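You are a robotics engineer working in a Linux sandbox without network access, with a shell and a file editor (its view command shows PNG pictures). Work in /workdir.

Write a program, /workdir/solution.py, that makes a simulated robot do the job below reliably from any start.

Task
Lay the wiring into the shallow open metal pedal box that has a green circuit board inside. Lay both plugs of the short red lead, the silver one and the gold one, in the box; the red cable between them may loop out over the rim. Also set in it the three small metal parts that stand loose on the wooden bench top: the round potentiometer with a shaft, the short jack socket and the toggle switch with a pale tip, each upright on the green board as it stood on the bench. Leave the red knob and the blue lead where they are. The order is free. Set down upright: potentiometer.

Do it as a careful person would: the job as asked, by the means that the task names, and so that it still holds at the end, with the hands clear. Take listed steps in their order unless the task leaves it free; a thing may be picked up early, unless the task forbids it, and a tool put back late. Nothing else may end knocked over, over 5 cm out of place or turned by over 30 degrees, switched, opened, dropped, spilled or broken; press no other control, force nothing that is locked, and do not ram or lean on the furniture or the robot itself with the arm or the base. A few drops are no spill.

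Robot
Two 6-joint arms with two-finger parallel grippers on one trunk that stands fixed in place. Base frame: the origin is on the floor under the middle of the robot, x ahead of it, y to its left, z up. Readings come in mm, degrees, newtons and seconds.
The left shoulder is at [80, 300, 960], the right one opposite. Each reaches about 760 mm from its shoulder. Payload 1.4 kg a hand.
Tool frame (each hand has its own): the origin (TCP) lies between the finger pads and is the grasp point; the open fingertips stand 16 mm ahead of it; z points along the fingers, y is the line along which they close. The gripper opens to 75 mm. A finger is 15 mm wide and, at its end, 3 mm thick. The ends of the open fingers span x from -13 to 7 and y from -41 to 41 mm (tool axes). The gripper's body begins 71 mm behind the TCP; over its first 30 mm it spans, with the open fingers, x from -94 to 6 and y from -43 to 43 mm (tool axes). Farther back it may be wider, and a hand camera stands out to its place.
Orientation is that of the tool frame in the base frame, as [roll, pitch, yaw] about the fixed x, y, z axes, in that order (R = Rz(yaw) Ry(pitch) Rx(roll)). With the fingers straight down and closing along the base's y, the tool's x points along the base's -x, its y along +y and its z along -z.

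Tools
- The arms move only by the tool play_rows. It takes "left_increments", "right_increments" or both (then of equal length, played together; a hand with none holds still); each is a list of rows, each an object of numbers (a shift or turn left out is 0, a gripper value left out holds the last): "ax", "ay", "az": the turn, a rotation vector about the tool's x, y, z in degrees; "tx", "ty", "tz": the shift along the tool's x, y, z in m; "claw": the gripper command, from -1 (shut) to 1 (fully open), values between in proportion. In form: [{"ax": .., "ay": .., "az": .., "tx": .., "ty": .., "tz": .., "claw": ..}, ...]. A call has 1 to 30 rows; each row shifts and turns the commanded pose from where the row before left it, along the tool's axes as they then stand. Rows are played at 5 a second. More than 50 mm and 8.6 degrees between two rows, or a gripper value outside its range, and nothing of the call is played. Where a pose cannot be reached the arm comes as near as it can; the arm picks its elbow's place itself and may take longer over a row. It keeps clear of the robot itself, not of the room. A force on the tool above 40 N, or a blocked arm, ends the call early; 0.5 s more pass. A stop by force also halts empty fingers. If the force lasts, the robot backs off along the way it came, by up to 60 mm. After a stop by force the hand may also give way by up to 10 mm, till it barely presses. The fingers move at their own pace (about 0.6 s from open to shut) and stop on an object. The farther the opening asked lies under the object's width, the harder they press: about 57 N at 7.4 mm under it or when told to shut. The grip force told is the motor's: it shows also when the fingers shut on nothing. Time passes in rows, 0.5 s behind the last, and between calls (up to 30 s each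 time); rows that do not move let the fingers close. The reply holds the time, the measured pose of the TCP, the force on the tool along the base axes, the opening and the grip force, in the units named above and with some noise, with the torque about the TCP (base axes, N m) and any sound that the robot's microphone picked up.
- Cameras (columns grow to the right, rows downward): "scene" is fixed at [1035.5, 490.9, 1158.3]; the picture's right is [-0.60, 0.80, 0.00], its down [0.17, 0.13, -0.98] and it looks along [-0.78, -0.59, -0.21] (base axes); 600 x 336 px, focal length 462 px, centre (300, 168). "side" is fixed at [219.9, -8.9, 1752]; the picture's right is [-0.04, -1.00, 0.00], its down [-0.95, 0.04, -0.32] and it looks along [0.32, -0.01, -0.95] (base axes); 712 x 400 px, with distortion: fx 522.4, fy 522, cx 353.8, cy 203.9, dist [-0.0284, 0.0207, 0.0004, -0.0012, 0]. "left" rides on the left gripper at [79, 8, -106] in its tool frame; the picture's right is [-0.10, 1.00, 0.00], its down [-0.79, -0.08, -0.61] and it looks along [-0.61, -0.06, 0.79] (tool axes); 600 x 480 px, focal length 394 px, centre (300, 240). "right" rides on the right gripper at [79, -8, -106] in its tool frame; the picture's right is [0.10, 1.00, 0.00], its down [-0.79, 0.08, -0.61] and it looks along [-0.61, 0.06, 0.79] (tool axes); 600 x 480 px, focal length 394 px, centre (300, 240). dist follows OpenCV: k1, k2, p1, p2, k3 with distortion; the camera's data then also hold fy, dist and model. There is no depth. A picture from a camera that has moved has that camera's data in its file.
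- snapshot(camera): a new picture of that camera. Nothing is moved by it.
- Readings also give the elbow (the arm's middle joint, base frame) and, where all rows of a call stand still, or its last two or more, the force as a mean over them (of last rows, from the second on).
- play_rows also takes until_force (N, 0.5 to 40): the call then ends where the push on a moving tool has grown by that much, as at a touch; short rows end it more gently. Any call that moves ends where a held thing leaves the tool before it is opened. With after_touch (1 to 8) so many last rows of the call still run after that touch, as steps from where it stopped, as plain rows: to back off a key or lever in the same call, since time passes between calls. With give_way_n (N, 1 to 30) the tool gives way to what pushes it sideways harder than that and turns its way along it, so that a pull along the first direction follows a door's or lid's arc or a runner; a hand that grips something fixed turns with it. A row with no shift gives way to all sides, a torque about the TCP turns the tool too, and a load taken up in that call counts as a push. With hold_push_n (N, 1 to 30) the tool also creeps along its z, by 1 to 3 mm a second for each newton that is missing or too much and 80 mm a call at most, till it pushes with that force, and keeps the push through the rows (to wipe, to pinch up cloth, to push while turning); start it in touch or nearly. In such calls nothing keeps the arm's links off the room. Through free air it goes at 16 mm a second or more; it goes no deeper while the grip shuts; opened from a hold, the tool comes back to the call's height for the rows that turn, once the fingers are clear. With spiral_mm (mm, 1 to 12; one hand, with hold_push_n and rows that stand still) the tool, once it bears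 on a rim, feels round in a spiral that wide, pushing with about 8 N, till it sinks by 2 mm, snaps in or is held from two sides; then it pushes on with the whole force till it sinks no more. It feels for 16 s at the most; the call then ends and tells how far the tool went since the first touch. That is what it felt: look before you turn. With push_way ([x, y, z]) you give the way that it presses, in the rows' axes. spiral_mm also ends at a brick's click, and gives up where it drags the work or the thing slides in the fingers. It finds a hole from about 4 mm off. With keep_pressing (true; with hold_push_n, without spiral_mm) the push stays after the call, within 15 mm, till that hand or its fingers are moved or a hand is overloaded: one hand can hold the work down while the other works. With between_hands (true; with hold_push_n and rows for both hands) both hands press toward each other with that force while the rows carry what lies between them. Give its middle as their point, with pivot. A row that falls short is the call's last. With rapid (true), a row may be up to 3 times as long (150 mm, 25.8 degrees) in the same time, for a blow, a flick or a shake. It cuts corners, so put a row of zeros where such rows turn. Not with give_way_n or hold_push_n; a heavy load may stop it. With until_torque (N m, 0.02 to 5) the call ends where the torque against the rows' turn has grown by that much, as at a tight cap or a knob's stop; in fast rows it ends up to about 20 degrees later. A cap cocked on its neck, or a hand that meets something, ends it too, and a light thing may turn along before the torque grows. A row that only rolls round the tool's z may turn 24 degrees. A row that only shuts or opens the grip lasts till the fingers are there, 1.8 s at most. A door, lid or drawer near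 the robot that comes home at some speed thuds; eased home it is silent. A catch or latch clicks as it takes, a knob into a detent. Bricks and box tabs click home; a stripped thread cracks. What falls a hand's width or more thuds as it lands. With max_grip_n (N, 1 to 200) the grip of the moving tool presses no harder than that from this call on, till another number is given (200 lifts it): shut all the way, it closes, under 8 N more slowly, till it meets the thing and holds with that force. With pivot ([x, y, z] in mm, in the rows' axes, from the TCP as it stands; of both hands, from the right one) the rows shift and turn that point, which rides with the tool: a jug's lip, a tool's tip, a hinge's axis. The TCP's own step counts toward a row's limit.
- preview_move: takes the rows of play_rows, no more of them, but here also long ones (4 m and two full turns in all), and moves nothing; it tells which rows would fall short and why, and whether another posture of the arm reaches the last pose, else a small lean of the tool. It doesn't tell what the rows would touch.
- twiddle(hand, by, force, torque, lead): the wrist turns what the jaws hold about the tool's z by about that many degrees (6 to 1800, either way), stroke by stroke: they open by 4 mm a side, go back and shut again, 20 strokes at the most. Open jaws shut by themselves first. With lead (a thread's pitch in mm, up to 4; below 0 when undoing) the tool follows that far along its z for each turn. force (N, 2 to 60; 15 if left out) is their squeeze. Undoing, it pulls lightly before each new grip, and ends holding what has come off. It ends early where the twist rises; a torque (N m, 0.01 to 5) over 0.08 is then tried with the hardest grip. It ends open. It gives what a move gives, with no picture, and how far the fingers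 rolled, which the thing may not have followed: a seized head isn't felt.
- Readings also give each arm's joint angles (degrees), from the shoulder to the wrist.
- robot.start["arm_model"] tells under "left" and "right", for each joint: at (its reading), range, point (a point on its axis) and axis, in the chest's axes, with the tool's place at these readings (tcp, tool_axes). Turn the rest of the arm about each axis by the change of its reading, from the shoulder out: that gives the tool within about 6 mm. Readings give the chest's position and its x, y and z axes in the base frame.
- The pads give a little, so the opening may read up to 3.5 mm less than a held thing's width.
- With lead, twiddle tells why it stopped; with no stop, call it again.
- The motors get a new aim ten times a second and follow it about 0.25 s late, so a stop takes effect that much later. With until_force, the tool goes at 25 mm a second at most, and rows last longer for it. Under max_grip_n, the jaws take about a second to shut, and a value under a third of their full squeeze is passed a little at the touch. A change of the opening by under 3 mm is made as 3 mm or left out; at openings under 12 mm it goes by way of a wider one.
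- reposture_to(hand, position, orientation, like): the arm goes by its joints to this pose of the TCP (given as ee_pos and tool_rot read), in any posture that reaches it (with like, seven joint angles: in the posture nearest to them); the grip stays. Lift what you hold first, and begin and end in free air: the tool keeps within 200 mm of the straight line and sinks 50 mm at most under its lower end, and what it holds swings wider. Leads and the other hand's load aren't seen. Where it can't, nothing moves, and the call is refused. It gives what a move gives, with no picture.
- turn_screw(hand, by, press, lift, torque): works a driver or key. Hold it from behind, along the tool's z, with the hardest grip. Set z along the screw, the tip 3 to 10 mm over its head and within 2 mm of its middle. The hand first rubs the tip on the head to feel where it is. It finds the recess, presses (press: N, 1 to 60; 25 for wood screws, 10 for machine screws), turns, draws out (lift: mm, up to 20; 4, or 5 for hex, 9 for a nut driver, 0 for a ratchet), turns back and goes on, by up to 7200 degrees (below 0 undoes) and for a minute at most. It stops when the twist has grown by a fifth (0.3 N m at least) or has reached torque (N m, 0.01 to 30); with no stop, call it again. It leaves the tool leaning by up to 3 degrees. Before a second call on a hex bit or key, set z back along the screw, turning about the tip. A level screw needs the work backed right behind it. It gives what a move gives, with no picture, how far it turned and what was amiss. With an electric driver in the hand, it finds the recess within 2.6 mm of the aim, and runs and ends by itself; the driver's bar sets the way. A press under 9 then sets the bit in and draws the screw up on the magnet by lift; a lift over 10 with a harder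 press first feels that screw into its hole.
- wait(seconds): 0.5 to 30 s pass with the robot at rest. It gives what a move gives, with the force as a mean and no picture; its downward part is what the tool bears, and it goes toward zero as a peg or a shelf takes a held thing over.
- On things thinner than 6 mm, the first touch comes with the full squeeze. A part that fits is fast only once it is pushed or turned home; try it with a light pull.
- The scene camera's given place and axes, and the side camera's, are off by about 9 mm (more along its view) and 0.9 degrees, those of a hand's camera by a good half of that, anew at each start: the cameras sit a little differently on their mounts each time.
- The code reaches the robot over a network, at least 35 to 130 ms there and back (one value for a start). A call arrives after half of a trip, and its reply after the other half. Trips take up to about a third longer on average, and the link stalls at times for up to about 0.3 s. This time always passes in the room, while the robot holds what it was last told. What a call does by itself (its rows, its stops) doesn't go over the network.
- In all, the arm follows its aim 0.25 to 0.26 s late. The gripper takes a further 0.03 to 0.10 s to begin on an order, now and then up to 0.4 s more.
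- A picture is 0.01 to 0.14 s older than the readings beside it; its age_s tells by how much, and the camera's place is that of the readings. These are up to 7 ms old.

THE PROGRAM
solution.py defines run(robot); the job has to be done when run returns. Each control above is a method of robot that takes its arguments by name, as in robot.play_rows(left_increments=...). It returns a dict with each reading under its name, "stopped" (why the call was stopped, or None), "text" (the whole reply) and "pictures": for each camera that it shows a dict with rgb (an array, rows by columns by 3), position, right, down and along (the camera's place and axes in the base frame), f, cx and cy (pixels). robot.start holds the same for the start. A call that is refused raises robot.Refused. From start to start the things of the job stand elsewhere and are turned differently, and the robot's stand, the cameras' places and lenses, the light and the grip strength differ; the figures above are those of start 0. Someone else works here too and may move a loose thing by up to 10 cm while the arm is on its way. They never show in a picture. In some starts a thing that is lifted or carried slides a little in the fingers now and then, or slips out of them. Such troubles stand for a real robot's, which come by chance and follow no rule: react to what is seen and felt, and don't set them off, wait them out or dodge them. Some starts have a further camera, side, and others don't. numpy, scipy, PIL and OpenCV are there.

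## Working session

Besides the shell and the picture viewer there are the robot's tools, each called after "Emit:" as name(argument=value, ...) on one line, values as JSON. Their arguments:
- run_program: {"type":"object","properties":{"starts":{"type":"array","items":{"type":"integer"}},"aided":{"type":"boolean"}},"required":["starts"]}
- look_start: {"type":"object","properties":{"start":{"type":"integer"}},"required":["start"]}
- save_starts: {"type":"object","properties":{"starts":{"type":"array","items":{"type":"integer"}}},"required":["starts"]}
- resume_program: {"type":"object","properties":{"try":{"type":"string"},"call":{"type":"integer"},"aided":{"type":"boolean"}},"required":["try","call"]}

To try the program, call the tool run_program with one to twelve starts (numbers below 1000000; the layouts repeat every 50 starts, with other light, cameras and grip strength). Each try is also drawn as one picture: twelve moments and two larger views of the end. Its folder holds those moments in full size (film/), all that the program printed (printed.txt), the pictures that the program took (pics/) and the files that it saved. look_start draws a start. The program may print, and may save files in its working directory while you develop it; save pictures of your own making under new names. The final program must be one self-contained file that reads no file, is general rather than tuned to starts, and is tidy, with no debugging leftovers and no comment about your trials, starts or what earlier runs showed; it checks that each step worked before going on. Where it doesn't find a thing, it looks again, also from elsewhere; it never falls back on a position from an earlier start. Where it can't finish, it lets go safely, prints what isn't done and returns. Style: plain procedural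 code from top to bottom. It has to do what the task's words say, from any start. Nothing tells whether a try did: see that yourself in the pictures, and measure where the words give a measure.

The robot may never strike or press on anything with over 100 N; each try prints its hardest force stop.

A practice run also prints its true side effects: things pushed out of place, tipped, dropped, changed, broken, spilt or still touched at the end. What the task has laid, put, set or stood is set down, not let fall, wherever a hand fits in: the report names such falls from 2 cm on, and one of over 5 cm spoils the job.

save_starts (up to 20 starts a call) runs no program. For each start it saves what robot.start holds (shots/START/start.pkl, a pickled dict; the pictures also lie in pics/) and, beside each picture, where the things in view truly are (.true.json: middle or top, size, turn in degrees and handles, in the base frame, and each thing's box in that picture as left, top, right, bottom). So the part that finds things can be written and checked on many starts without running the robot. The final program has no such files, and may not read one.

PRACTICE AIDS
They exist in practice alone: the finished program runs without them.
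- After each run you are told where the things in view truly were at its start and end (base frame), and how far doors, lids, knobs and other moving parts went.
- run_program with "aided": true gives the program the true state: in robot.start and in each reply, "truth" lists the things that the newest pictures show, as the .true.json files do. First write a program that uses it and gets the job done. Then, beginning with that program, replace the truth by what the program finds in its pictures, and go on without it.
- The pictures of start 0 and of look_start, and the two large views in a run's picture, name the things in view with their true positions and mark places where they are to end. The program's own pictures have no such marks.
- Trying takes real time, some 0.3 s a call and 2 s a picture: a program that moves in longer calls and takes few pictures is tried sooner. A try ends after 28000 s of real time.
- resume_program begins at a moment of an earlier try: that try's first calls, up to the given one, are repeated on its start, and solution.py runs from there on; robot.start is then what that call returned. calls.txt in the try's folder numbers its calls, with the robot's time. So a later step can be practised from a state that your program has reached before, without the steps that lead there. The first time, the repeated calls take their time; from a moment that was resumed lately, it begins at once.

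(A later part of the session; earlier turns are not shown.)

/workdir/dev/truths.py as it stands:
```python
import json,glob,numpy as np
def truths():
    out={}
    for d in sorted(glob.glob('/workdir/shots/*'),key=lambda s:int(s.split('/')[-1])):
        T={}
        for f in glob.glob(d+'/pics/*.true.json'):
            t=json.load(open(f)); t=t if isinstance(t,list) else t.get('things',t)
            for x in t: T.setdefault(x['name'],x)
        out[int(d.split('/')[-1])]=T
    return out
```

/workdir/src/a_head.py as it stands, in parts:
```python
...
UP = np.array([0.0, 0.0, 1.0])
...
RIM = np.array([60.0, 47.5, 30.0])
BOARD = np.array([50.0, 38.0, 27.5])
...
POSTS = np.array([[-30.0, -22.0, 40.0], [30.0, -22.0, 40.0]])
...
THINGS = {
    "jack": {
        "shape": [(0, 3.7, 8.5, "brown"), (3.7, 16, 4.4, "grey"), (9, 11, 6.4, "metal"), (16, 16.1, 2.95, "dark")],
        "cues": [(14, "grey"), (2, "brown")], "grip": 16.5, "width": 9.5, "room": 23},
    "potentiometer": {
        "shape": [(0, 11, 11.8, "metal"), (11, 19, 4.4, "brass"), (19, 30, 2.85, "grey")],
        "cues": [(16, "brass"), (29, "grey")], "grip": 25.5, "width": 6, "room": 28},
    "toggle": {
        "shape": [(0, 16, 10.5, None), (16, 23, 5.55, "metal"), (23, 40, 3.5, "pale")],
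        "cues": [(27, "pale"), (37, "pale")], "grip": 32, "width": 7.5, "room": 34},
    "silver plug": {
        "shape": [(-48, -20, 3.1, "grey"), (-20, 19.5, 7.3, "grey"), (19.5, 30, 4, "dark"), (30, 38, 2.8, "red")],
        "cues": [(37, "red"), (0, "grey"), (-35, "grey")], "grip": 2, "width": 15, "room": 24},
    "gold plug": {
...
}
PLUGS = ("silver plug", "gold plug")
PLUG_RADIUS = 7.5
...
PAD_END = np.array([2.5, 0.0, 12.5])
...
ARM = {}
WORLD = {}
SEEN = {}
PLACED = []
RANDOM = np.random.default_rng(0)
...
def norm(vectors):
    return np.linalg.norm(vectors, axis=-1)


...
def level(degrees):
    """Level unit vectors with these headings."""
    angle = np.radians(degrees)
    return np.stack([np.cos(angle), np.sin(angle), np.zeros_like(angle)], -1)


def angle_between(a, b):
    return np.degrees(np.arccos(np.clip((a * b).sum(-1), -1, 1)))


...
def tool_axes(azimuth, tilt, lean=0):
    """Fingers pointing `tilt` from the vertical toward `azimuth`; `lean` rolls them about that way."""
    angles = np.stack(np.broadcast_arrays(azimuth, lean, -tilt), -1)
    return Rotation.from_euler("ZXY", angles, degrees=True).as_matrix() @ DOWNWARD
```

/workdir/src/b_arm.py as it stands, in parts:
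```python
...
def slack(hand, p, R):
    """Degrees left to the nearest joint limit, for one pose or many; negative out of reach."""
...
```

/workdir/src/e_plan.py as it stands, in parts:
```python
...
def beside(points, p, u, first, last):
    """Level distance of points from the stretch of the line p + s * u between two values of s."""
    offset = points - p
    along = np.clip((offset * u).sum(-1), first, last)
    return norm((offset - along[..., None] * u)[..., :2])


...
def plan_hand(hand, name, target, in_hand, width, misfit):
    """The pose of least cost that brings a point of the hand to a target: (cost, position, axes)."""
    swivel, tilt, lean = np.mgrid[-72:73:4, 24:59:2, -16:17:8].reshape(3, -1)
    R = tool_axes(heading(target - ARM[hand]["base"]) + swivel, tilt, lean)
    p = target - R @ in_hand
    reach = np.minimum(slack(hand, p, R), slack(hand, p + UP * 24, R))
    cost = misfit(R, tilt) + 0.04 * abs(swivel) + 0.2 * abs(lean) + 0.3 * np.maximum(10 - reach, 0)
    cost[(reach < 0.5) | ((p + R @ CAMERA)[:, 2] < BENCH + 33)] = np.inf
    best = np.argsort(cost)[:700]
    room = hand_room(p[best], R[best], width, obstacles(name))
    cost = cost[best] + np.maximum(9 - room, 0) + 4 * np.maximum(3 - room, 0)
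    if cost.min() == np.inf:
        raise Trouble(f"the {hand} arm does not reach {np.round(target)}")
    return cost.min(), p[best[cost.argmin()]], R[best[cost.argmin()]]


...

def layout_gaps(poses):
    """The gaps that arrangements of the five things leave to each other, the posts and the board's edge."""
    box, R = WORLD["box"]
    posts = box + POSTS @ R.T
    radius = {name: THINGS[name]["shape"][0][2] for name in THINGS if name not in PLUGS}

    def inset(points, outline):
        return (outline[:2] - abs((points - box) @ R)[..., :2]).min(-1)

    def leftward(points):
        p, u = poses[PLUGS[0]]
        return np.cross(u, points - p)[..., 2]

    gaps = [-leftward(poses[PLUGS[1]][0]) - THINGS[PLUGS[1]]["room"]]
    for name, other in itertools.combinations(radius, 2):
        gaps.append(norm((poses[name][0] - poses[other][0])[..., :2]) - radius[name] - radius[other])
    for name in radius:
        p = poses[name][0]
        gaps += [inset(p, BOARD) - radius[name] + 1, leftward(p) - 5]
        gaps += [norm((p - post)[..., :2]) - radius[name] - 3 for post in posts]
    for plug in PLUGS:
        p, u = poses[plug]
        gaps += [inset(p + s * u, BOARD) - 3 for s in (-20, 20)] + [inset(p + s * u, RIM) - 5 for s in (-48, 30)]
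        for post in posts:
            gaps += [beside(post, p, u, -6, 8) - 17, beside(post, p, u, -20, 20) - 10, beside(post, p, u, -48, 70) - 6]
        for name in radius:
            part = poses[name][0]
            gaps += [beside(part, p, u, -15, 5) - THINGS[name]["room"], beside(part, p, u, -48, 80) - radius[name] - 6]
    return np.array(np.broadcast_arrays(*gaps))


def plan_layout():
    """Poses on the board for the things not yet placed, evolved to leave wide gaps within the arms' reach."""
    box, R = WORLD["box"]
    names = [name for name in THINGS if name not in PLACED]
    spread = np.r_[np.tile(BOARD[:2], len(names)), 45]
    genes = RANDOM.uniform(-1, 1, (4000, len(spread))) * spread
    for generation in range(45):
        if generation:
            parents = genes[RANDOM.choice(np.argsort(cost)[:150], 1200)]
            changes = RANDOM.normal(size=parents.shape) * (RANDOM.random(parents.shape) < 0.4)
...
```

View /workdir/m.png

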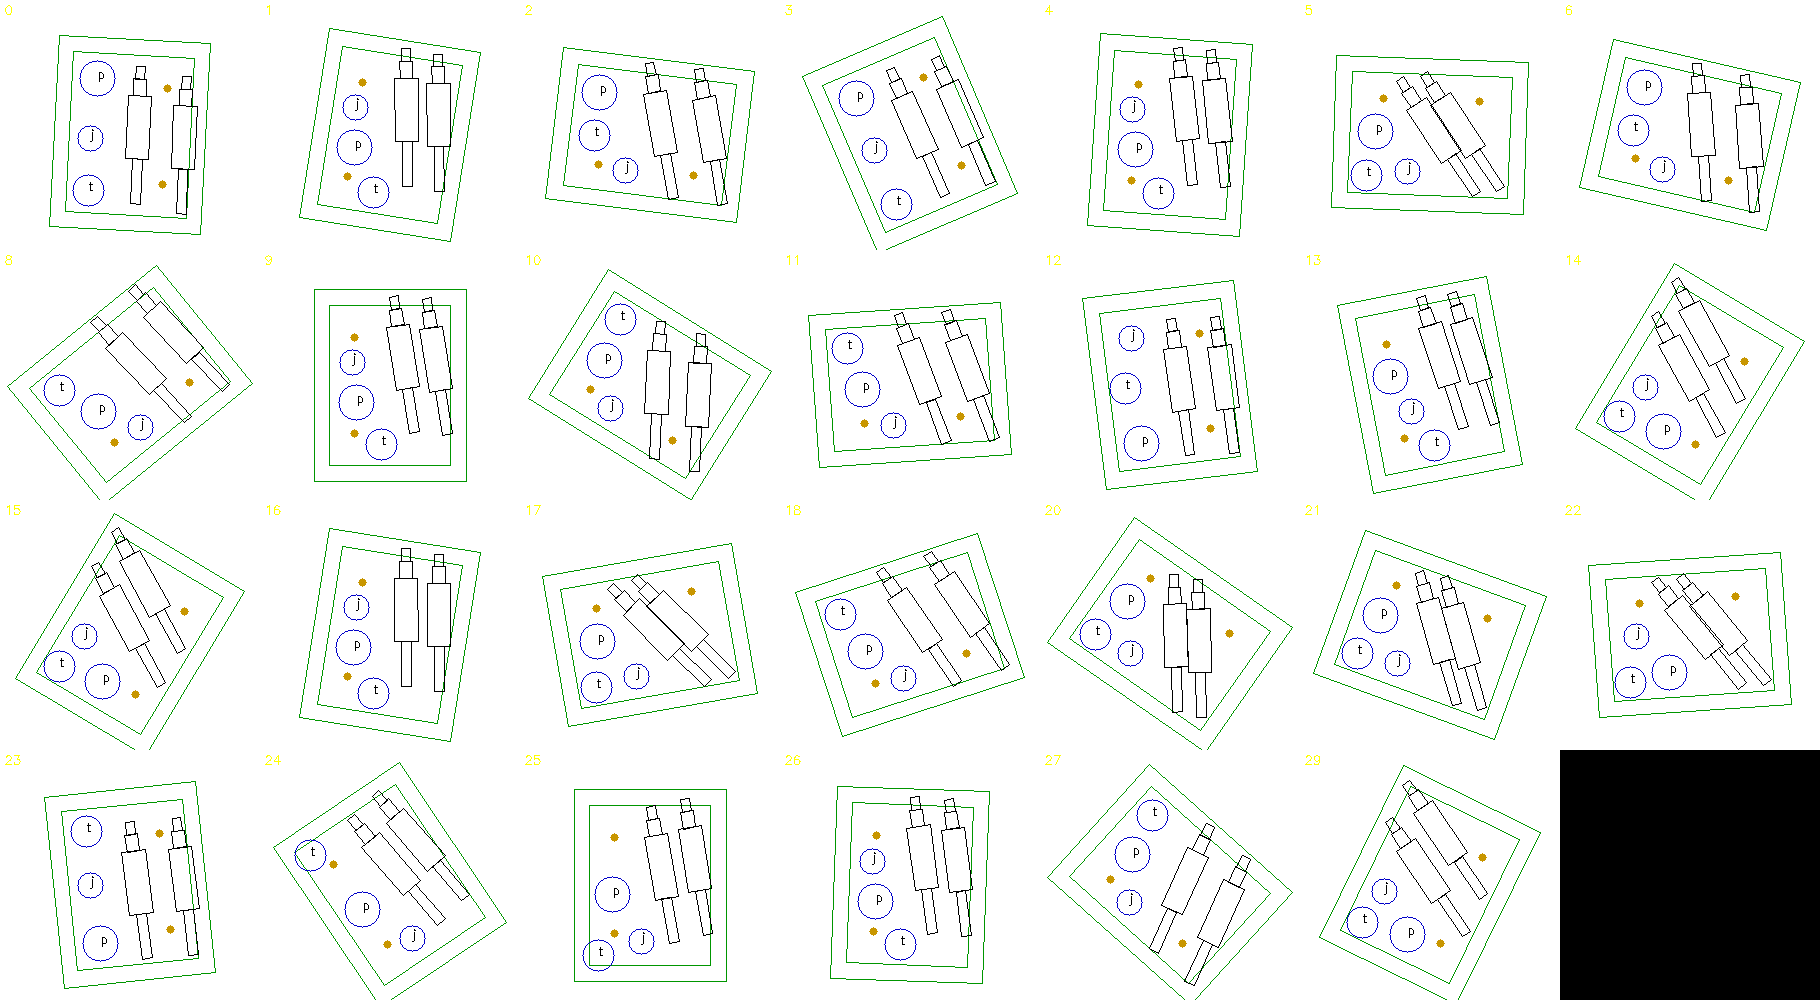

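```bash
cd /workdir && python3 - <<'E'
s=open('src/e_plan.py').read()
a=s.index('def layout_gaps'); 
s=s[:a]+'''def layout_gaps(poses):
    """For arrangements of the five things, how far each may be off before it meets something or leaves the board."""
    box, R = WORLD["box"]
    posts = box + POSTS @ R.T
    radius = {name: THINGS[name]["shape"][0][2] for name in PARTS}

    def inset(points, outline):
        return (outline[:2] - abs((points - box) @ R)[..., :2]).min(-1)

    def left_of_silver(points):
        p, u = poses[PLUGS[0]]
        return np.cross(u, points - p)[..., 2]

    p, u = poses[PLUGS[1]]
    gaps = [-left_of_silver(p + s * u) - room for s, room in ((-46, 7), (-20, 14), (0, 19), (20, 14), (50, 14))]
    for name, other in itertools.combinations(PARTS, 2):
        gaps.append(norm((poses[name][0] - poses[other][0])[..., :2]) - radius[name] - radius[other])
    for name in PARTS:
        p = poses[name][0]
        gaps += [inset(p, BOARD) - radius[name] + 4, left_of_silver(p)]
        gaps += [norm((p - post)[..., :2]) - radius[name] - 2.5 for post in posts]
    for plug in PLUGS:
        p, u = poses[plug]
        gaps += [inset(p + s * u, BOARD) + 1 for s in (-15, 10)]
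        gaps += [inset(p - 46 * u, RIM) - 2, inset(p + 20 * u, RIM) - 6]
        for post in posts:
            gaps += [beside(post, p, u, -3, 6) - 14, beside(post, p, u, -17, 17) - 9, beside(post, p, u, -46, 70) - 5]
        for name in PARTS:
            part = poses[name][0]
            gaps += [beside(part, p, u, -12, 2) - THINGS[name]["room"], beside(part, p, u, -46, 80) - radius[name] - 5]
    return np.array(np.broadcast_arrays(*gaps))


def layout_cost(names, genes):
    """Poses and cost of arrangements; the genes are a place on the board and a heading for each thing."""
    box, R = WORLD["box"]
    poses = {name: SEEN[name] for name in PLACED}
    cost = 0
    for name, gene in zip(names, np.moveaxis(genes, 1, 0)):
        p = box + gene[:, :2] @ R[:, :2].T + UP * BOARD[2]
        if name in PLUGS:
            poses[name] = p + UP * PLUG_RADIUS, level(gene[:, 2])
            axes = tool_axes(gene[:, 2], 46)
            cost += np.maximum(22 - slack("right", p + UP * 32 - axes @ PAD_END, axes), 0) ** 2 / 100
            cost += ((gene[:, 2] - 8) / 50) ** 2
        else:
            poses[name] = p, np.tile(UP, (len(p), 1))
            cost += np.maximum(norm((p - ARM["left"]["base"])[:, :2]) - 620, 0) ** 2 / 2000
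    cost += (angle_between(*(poses[plug][1] for plug in PLUGS)) / 22) ** 2
    return poses, cost + (np.logaddexp(0, (5 - layout_gaps(poses)) / 2) ** 2).sum(0)


def plan_layout():
    """Poses on the board for the things not yet placed: the best of several evolved populations."""
    names = [name for name in THINGS if name not in PLACED]
    spread = np.r_[BOARD[:2], 50]
    genes = RANDOM.uniform(-1, 1, (16, 100, len(names), 3)) * spread
    for generation in range(70):
        poses, cost = layout_cost(names, genes.reshape(-1, len(names), 3))
        best = np.argsort(cost.reshape(16, -1), axis=1)[:, :10].repeat(10, axis=1)
        changes = RANDOM.normal(size=genes.shape) * (RANDOM.random(genes.shape) < 0.3)
        genes = genes[np.arange(16)[:, None], best] + changes * spread * 0.6 * 0.945 ** generation
    return {name: (poses[name][0][cost.argmin()], poses[name][1][cost.argmin()]) for name in names}
'''
s=s.replace('np.mgrid[-72:73:4, 24:59:2, -16:17:8]','np.mgrid[-72:73:4, 24:59:2, -10:11:5]')
open('src/e_plan.py','w').write(s)
s=open('src/a_head.py').read()
s=s.replace('PLUGS = (','PARTS = ("jack", "potentiometer", "toggle")\nPLUGS = (')
s=s.replace('"width": 9.5, "room": 23','"width": 9.5, "room": 19').replace('"width": 6, "room": 28','"width": 6, "room": 24').replace('"room": 34','"room": 29').replace('"width": 15, "room": 24','"width": 15')
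open('src/a_head.py','w').write(s)
E
python3 dev/t10.py | cut -c1-28 | paste - - - -
```

```text
0 1.0s gap 6.0 hd -3 jac t38	1 1.1s gap 6.8 hd 1 jac t40 	2 1.0s gap 7.1 hd 3 jac t40 	3 1.0s gap 5.9 hd 23 jac t36
4 1.0s gap 6.6 hd 4 jac t44 	5 1.1s gap 4.6 hd -4 jac t42	6 1.0s gap 7.0 hd -1 jac t36	8 1.1s gap 7.0 hd 36 jac t34
9 1.1s gap 6.5 hd 9 jac t46 	10 1.1s gap 5.6 hd -4 jac t4	11 1.0s gap 7.4 hd 8 jac t48	12 1.1s gap 5.9 hd 7 jac t36
13 1.0s gap 6.0 hd 19 jac t3	14 1.0s gap 5.9 hd -31 jac t	15 1.0s gap 5.3 hd 26 jac t3	16 1.1s gap 6.7 hd 0 jac t46
17 1.0s gap 4.6 hd 6 jac t36	18 1.0s gap 8.0 hd 18 jac t3	20 1.0s gap 5.7 hd 54 jac t3	21 1.0s gap 4.5 hd -22 jac t
22 0.9s gap 4.6 hd -0 jac t3	23 1.0s gap 5.9 hd 6 jac t36	24 1.0s gap 5.9 hd -27 jac t	25 1.1s gap 6.1 hd 10 jac t4
26 1.1s gap 6.3 hd 8 jac t40	27 1.1s gap 6.6 hd -19 jac t	29 1.0s gap 5.5 hd 2 jac t36	
```

View /workdir/m.png

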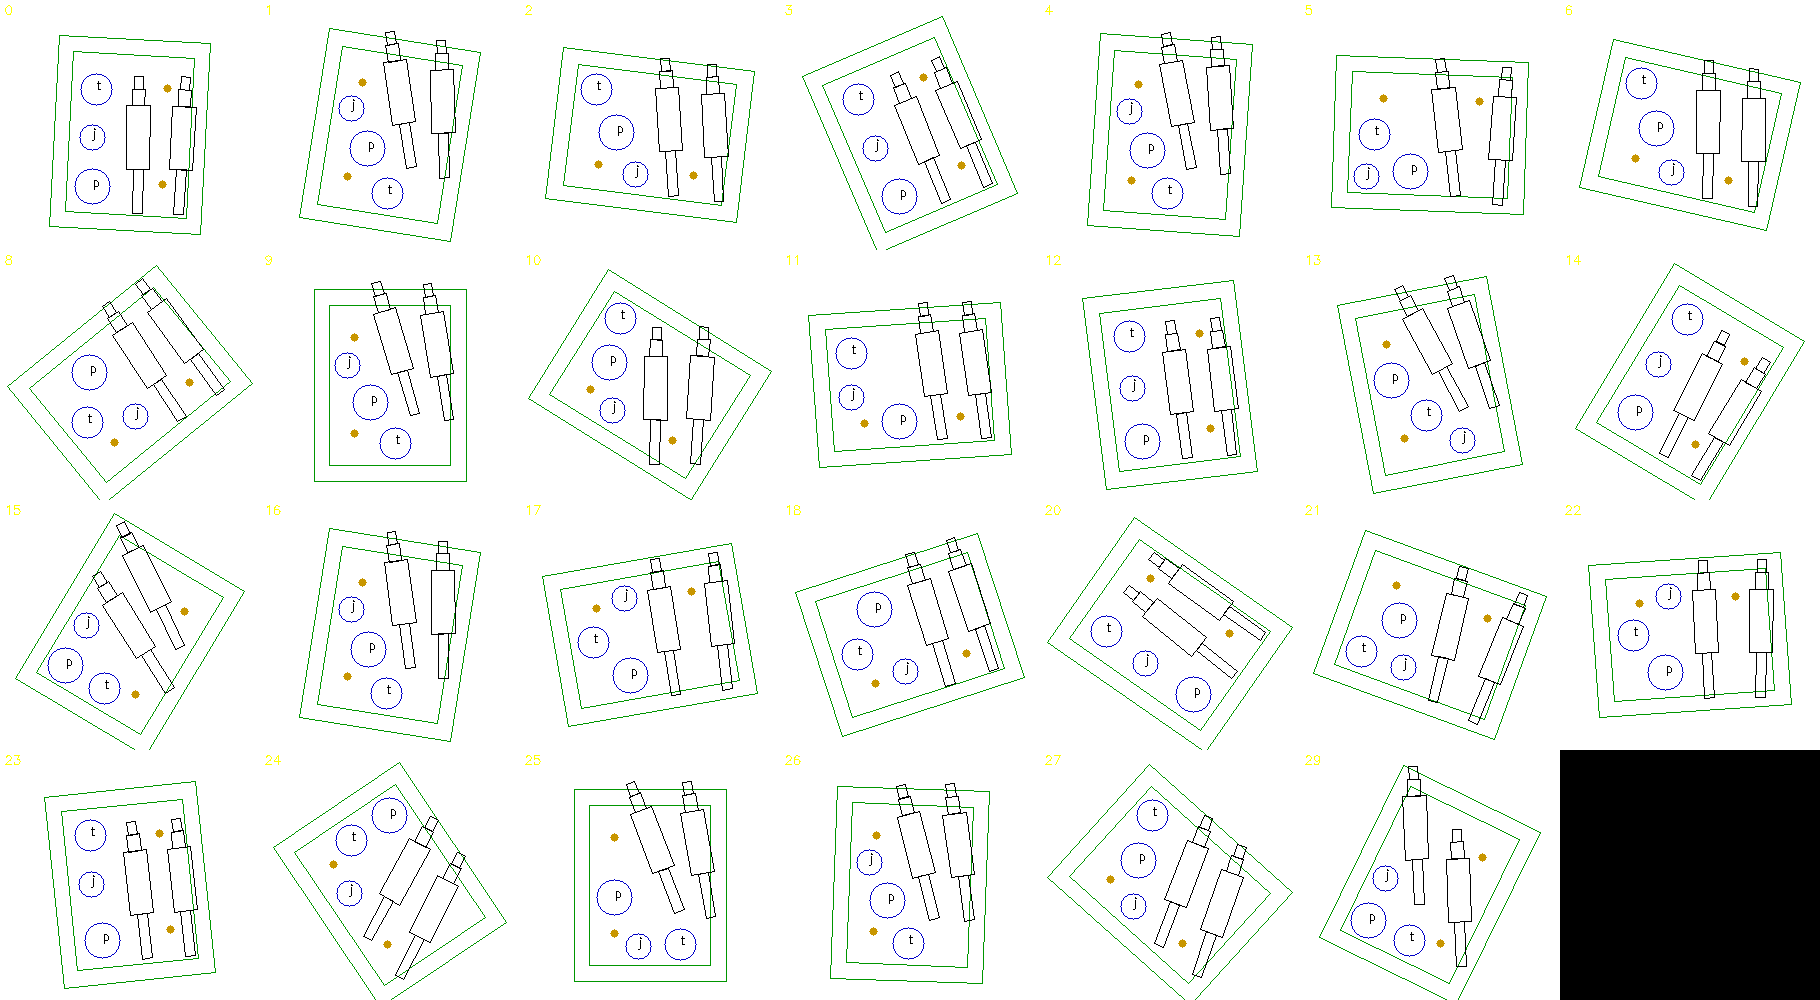

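```bash
cd /workdir && wc -l src/* dev/hooks.py dev/off.py && cat src/a_head.py src/b_arm.py
```

```text
  118 src/a_head.py
  173 src/b_arm.py
  274 src/c_see.py
  125 src/d_find.py
  169 src/e_plan.py
   26 dev/hooks.py
   32 dev/off.py
  917 total
"""Lay the red lead's plugs in the pedal box and stand the three loose parts on its board.

Both hands first find the box and calibrate their arm and camera on the board's resistors.
Each thing is then found, gripped, carried, set down and checked with the hand cameras.
Lengths are mm and a pose is (position, rotation matrix). Heights count from BENCH; the
calibration measures how each arm really stands to it.
"""
import itertools

import cv2
import numpy as np
from scipy.optimize import least_squares
from scipy.spatial.transform import Rotation

BENCH = 860.0
UP = np.array([0.0, 0.0, 1.0])
DOWNWARD = np.diag([-1.0, 1.0, -1.0])
SIDE = {"left": 1, "right": -1}

# The box in its own frame: half length, half width and height.
RIM = np.array([60.0, 47.5, 30.0])
BOARD = np.array([50.0, 38.0, 27.5])
RESISTORS = np.array([[36 - 12 * i, 26 - 11 * j, 29.3] for j in range(3) for i in range(7)])
RESISTOR_COLOURS = np.array([(i + j) % 3 for j in range(3) for i in range(7)])
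POSTS = np.array([[-30.0, -22.0, 40.0], [30.0, -22.0, 40.0]])

# Each thing is a stack of cylinders (from, to, radius, colour) along its axis; its pose is
# (origin, axis). Cues are places on the axis whose colour gives it away. It is gripped at
# `grip` on the axis, where it is `width` thick, and needs `room` beside a plug's fingers.
THINGS = {
    "jack": {
        "shape": [(0, 3.7, 8.5, "brown"), (3.7, 16, 4.4, "grey"), (9, 11, 6.4, "metal"), (16, 16.1, 2.95, "dark")],
        "cues": [(14, "grey"), (2, "brown")], "grip": 16.5, "width": 9.5, "room": 19},
    "potentiometer": {
        "shape": [(0, 11, 11.8, "metal"), (11, 19, 4.4, "brass"), (19, 30, 2.85, "grey")],
        "cues": [(16, "brass"), (29, "grey")], "grip": 25.5, "width": 6, "room": 24},
    "toggle": {
        "shape": [(0, 16, 10.5, None), (16, 23, 5.55, "metal"), (23, 40, 3.5, "pale")],
        "cues": [(27, "pale"), (37, "pale")], "grip": 32, "width": 7.5, "room": 29},
    "silver plug": {
        "shape": [(-48, -20, 3.1, "grey"), (-20, 19.5, 7.3, "grey"), (19.5, 30, 4, "dark"), (30, 38, 2.8, "red")],
        "cues": [(37, "red"), (0, "grey"), (-35, "grey")], "grip": 2, "width": 15},
    "gold plug": {
        "shape": [(-48, -20, 3.1, "grey"), (-20, 19.5, 7.3, "brass"), (19.5, 30, 4, "dark"), (30, 38, 2.8, "red")],
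        "cues": [(37, "red"), (0, "brass"), (-35, "grey")], "grip": 2, "width": 15},
}
PARTS = ("jack", "potentiometer", "toggle")
PLUGS = ("silver plug", "gold plug")
PLUG_RADIUS = 7.5

# The hand in its tool frame.
TIP = np.array([6.0, 1.0, 16.0])
PAD = np.array([-3.0, 0.0, 8.0])
PAD_END = np.array([2.5, 0.0, 12.5])
CAMERA = np.array([79.0, 0.0, -106.0])
FRICTION = np.radians([0.12, 0.4, 0.4, 0.3, 0.2, 0.2])

ARM = {}
WORLD = {}
SEEN = {}
PLACED = []
RANDOM = np.random.default_rng(0)


class Trouble(Exception):
    """A step did not work out."""


# ---------------------------------------------------------------- geometry

def rot(vector):
    return cv2.Rodrigues(np.asarray(vector, float))[0]


def unrot(R):
    return Rotation.from_matrix(R).as_rotvec()


def turn(degrees):
    return rot(UP * np.radians(degrees))


def heading(vector):
    return np.degrees(np.arctan2(vector[1], vector[0]))


def wrap(degrees, period=360):
    return (degrees + period / 2) % period - period / 2


def norm(vectors):
    return np.linalg.norm(vectors, axis=-1)


def unit(vectors):
    return vectors / (norm(vectors)[..., None] + 1e-9)


def level(degrees):
    """Level unit vectors with these headings."""
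    angle = np.radians(degrees)
    return np.stack([np.cos(angle), np.sin(angle), np.zeros_like(angle)], -1)


def angle_between(a, b):
    return np.degrees(np.arccos(np.clip((a * b).sum(-1), -1, 1)))


def ramp(value, middle, width):
    return np.clip((value - middle) / width + 0.5, 0, 1)


def tool_axes(azimuth, tilt, lean=0):
    """Fingers pointing `tilt` from the vertical toward `azimuth`; `lean` rolls them about that way."""
    angles = np.stack(np.broadcast_arrays(azimuth, lean, -tilt), -1)
    return Rotation.from_euler("ZXY", angles, degrees=True).as_matrix() @ DOWNWARD


# ---------------------------------------------------------------- arm model

def set_up_arm(hand, start):
    model = start["arm_model"][hand]
    base, shoulder, _, elbow, pitch, yaw, roll = np.array(model["point"]) + start["chest position"]
    axis = np.array(model["axis"][6])
    wrist = roll + axis * ((yaw - roll) @ axis)
    tcp = np.array(model["tcp"]) + start["chest position"]
    arm = ARM[hand] = {
        "base": np.array([base[0], base[1], shoulder[2]]),
        "links": [norm((shoulder - base)[:2]), norm(elbow - shoulder), norm(pitch - elbow), norm(wrist - pitch)],
        "tcp": np.array(model["tool_axes"]) @ (tcp - wrist),
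        "errors": np.zeros(13), "mount": np.zeros(3), "sightings": [], "load": None,
    }
    take_readings(hand, start)
    arm["command"] = arm["read"]
    arm["wrist_limit"] = arm["q"][3] + np.radians(model["range"][4][1] - model["at"][4])


def take_readings(hand, reply):
    arm = ARM[hand]
    R = Rotation.from_euler("xyz", reply[hand + "_tool_rot"], degrees=True).as_matrix()
    arm["read"] = np.array(reply[hand + "_ee_pos"]), R
    arm["q"] = joints(hand, *arm["read"])
    arm["width"] = reply[hand + "_width"]


def joints(hand, p, R):
    """Angles (base, upper arm's rise, elbow bend, wrist bend, yaw, roll) for one pose or many."""
    arm = ARM[hand]
    offset, upper, fore, link = arm["links"]
    w = p - R @ arm["tcp"] - arm["base"]
    base = np.arctan2(w[..., 1], w[..., 0])
    M = R @ DOWNWARD
    c, s = np.cos(base)[..., None], np.sin(base)[..., None]
    outward, across = c * M[..., 0, :] + s * M[..., 1, :], c * M[..., 1, :] - s * M[..., 0, :]
    lean = -np.arctan2(outward[..., 2], M[..., 2, 2])
    r = norm(w[..., :2]) - offset - link * np.sin(lean)
    z = w[..., 2] + link * np.cos(lean)
    bend = np.arccos(np.clip((r * r + z * z - upper ** 2 - fore ** 2) / (2 * upper * fore), -1, 1))
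    rise = np.arctan2(z, r) + np.arctan2(fore * np.sin(bend), upper + fore * np.cos(bend))
    return np.stack([base, rise, bend, rise - bend + np.pi / 2 - lean,
                     -np.arcsin(np.clip(across[..., 2], -1, 1)), np.arctan2(across[..., 0], across[..., 1])], -1)


def forward(hand, q):
    arm = ARM[hand]
    offset, upper, fore, link = arm["links"]
    angles = np.array([q[1], q[1] - q[2], q[1] - q[2] - q[3]])
    lengths = np.array([upper, fore, link])
    plane = rot(UP * q[0])
    R = plane @ rot([0, -angles[2] - np.pi / 2, 0]) @ rot([q[4], 0, 0]) @ rot(UP * q[5]) @ DOWNWARD
    wrist = arm["base"] + plane @ [offset + lengths @ np.cos(angles), 0, lengths @ np.sin(angles)]
    return wrist + R @ arm["tcp"], R


def joint_error(q, errors):
    """True minus read angles: an offset in each joint and the sag of those that bear weight."""
    upper, fore, hand = np.cos([q[1], q[1] - q[2], q[1] - q[2] - q[3]])
    sag = errors[6:9] * [1.0 - upper, fore - 0.8, hand - 0.5]
    return np.radians(errors[:6] + np.r_[0, sag, 0, 0])


def true_pose(hand, q=None, errors=None):
    arm = ARM[hand]
    q = arm["q"] if q is None else q
    errors = arm["errors"] if errors is None else errors
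    p, R = forward(hand, q + joint_error(q, errors))
    return p + UP * errors[9], R


def joints_for(hand, p, R):
    """The angles that will be read when the tool truly has this pose."""
    errors = ARM[hand]["errors"]
    q = joints(hand, p - UP * errors[9], R)
    return q - joint_error(q, errors)


def slack(hand, p, R):
    """Degrees left to the nearest joint limit, for one pose or many; negative out of reach."""
    arm = ARM[hand]
    q = np.degrees(joints(hand, p - UP * arm["errors"][9], R))
    bend = q[..., 2]
    q = q - arm["errors"][:6]
    return np.min([np.minimum(bend, q[..., 2]) - 16, np.degrees(arm["wrist_limit"]) - 3 - q[..., 3],
                   110 - q[..., 1], 140 - q[..., 2], 70 - abs(q[..., 4]), 110 - abs(q[..., 5])], axis=0)


# ---------------------------------------------------------------- motion

def play(robot, hand, poses, width=None, **options):
    """Command these poses one row each; Trouble if the arm is stopped on the way."""
    arm = ARM[hand]
    for first in range(0, len(poses), 30):
        rows = []
        p0, R0 = arm["command"]
        for p, R in poses[first:first + 30]:
            step = np.r_[R0.T @ (p - p0) / 1000, np.degrees(unrot(R0.T @ R))]
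            rows.append(dict(zip(("tx", "ty", "tz", "ax", "ay", "az"), step.tolist())))
            p0, R0 = p, R
        if width is not None:
            rows[0]["claw"] = float(np.clip(width / 37.5 - 1, -1, 1))
        reply = robot.play_rows(**{hand + "_increments": rows}, **options)
        take_readings(hand, reply)
        arm["command"] = p0, R0
        if reply["stopped"] or norm(arm["read"][0] - p0) > 30:
            arm["command"] = arm["read"]
            raise Trouble(f"the {hand} arm was stopped ({reply['stopped']})")


def run_through(robot, hand, path, width=None):
    """Follow joint waypoints, leading each joint a little to make up for its friction."""
    now = joints(hand, *ARM[hand]["command"])
    lead = now - ARM[hand]["q"]
    poses = []
    for before, q in zip([ARM[hand]["q"]] + path, path):
        lead = np.clip(lead + (q - before), -FRICTION, FRICTION)
        poses.append(forward(hand, q + lead))
    play(robot, hand, poses, width)


def lowest(p, R):
    return min((p + R @ TIP)[2], (p + R @ CAMERA)[2] - 20)


def travel(robot, hand, p, R, width=None, pace=30):
    """Swing to a pose through free air, never dipping under the lower of the two ends."""
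    q0, q1 = ARM[hand]["q"], joints_for(hand, p, R)
    here = true_pose(hand)
    floor = min(lowest(*here), lowest(p, R))
    swing = np.degrees(abs(q1[0] - q0[0]) + norm(unrot(turn(np.degrees(q1[0] - q0[0])) @ here[1] @ R.T)))
    count = int(max(1.3 * norm(p - here[0]) / pace, swing / 5, np.degrees(abs(q1 - q0).max()) / 7)) + 2
    path = []
    for share in np.linspace(0, 1, count + 1)[1:]:
        q = q0 + (q1 - q0) * (share + share * share * (3 - 2 * share)) / 2
        pose = true_pose(hand, q)
        q[1] += max(0, floor - lowest(*pose)) / norm((pose[0] - ARM[hand]["base"])[:2])
        path.append(q)
    run_through(robot, hand, path, width)


def glide(robot, hand, p, R, width=None, pace=8):
    """Move along a straight line."""
    p0, R0 = true_pose(hand)
    twist = unrot(R @ R0.T)
    count = int(max(norm(p - p0) / pace, np.degrees(norm(twist)) / 3)) + 1
    shares = np.linspace(0, 1, count + 1)[1:]
    run_through(robot, hand, [joints_for(hand, p0 + (p - p0) * s, rot(twist * s) @ R0) for s in shares], width)


def settle(robot, hand, p, R, across=1.0, height=1.5, tries=6):
    """Nudge the command until the tool has come to rest at the pose; tell whether it has."""
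    arm = ARM[hand]
    for attempt in range(tries + 1):
        miss = p - true_pose(hand)[0]
        if norm(miss[:2]) < across and abs(miss[2]) < height:
            return True
        if attempt < tries:
            now, axes = arm["command"]
            if norm(now - arm["read"][0]) > 14:
                break
            play(robot, hand, [(now + 0.7 * miss * min(1, 6 / norm(miss)), axes)])
    return False


def set_fingers(robot, hand, width, **options):
    play(robot, hand, [ARM[hand]["command"]] * 3, width, **options)


def park(robot, hand):
    travel(robot, hand, ARM[hand]["base"] + [250, 70 * SIDE[hand], 60], tool_axes(10 * SIDE[hand], 25))
```

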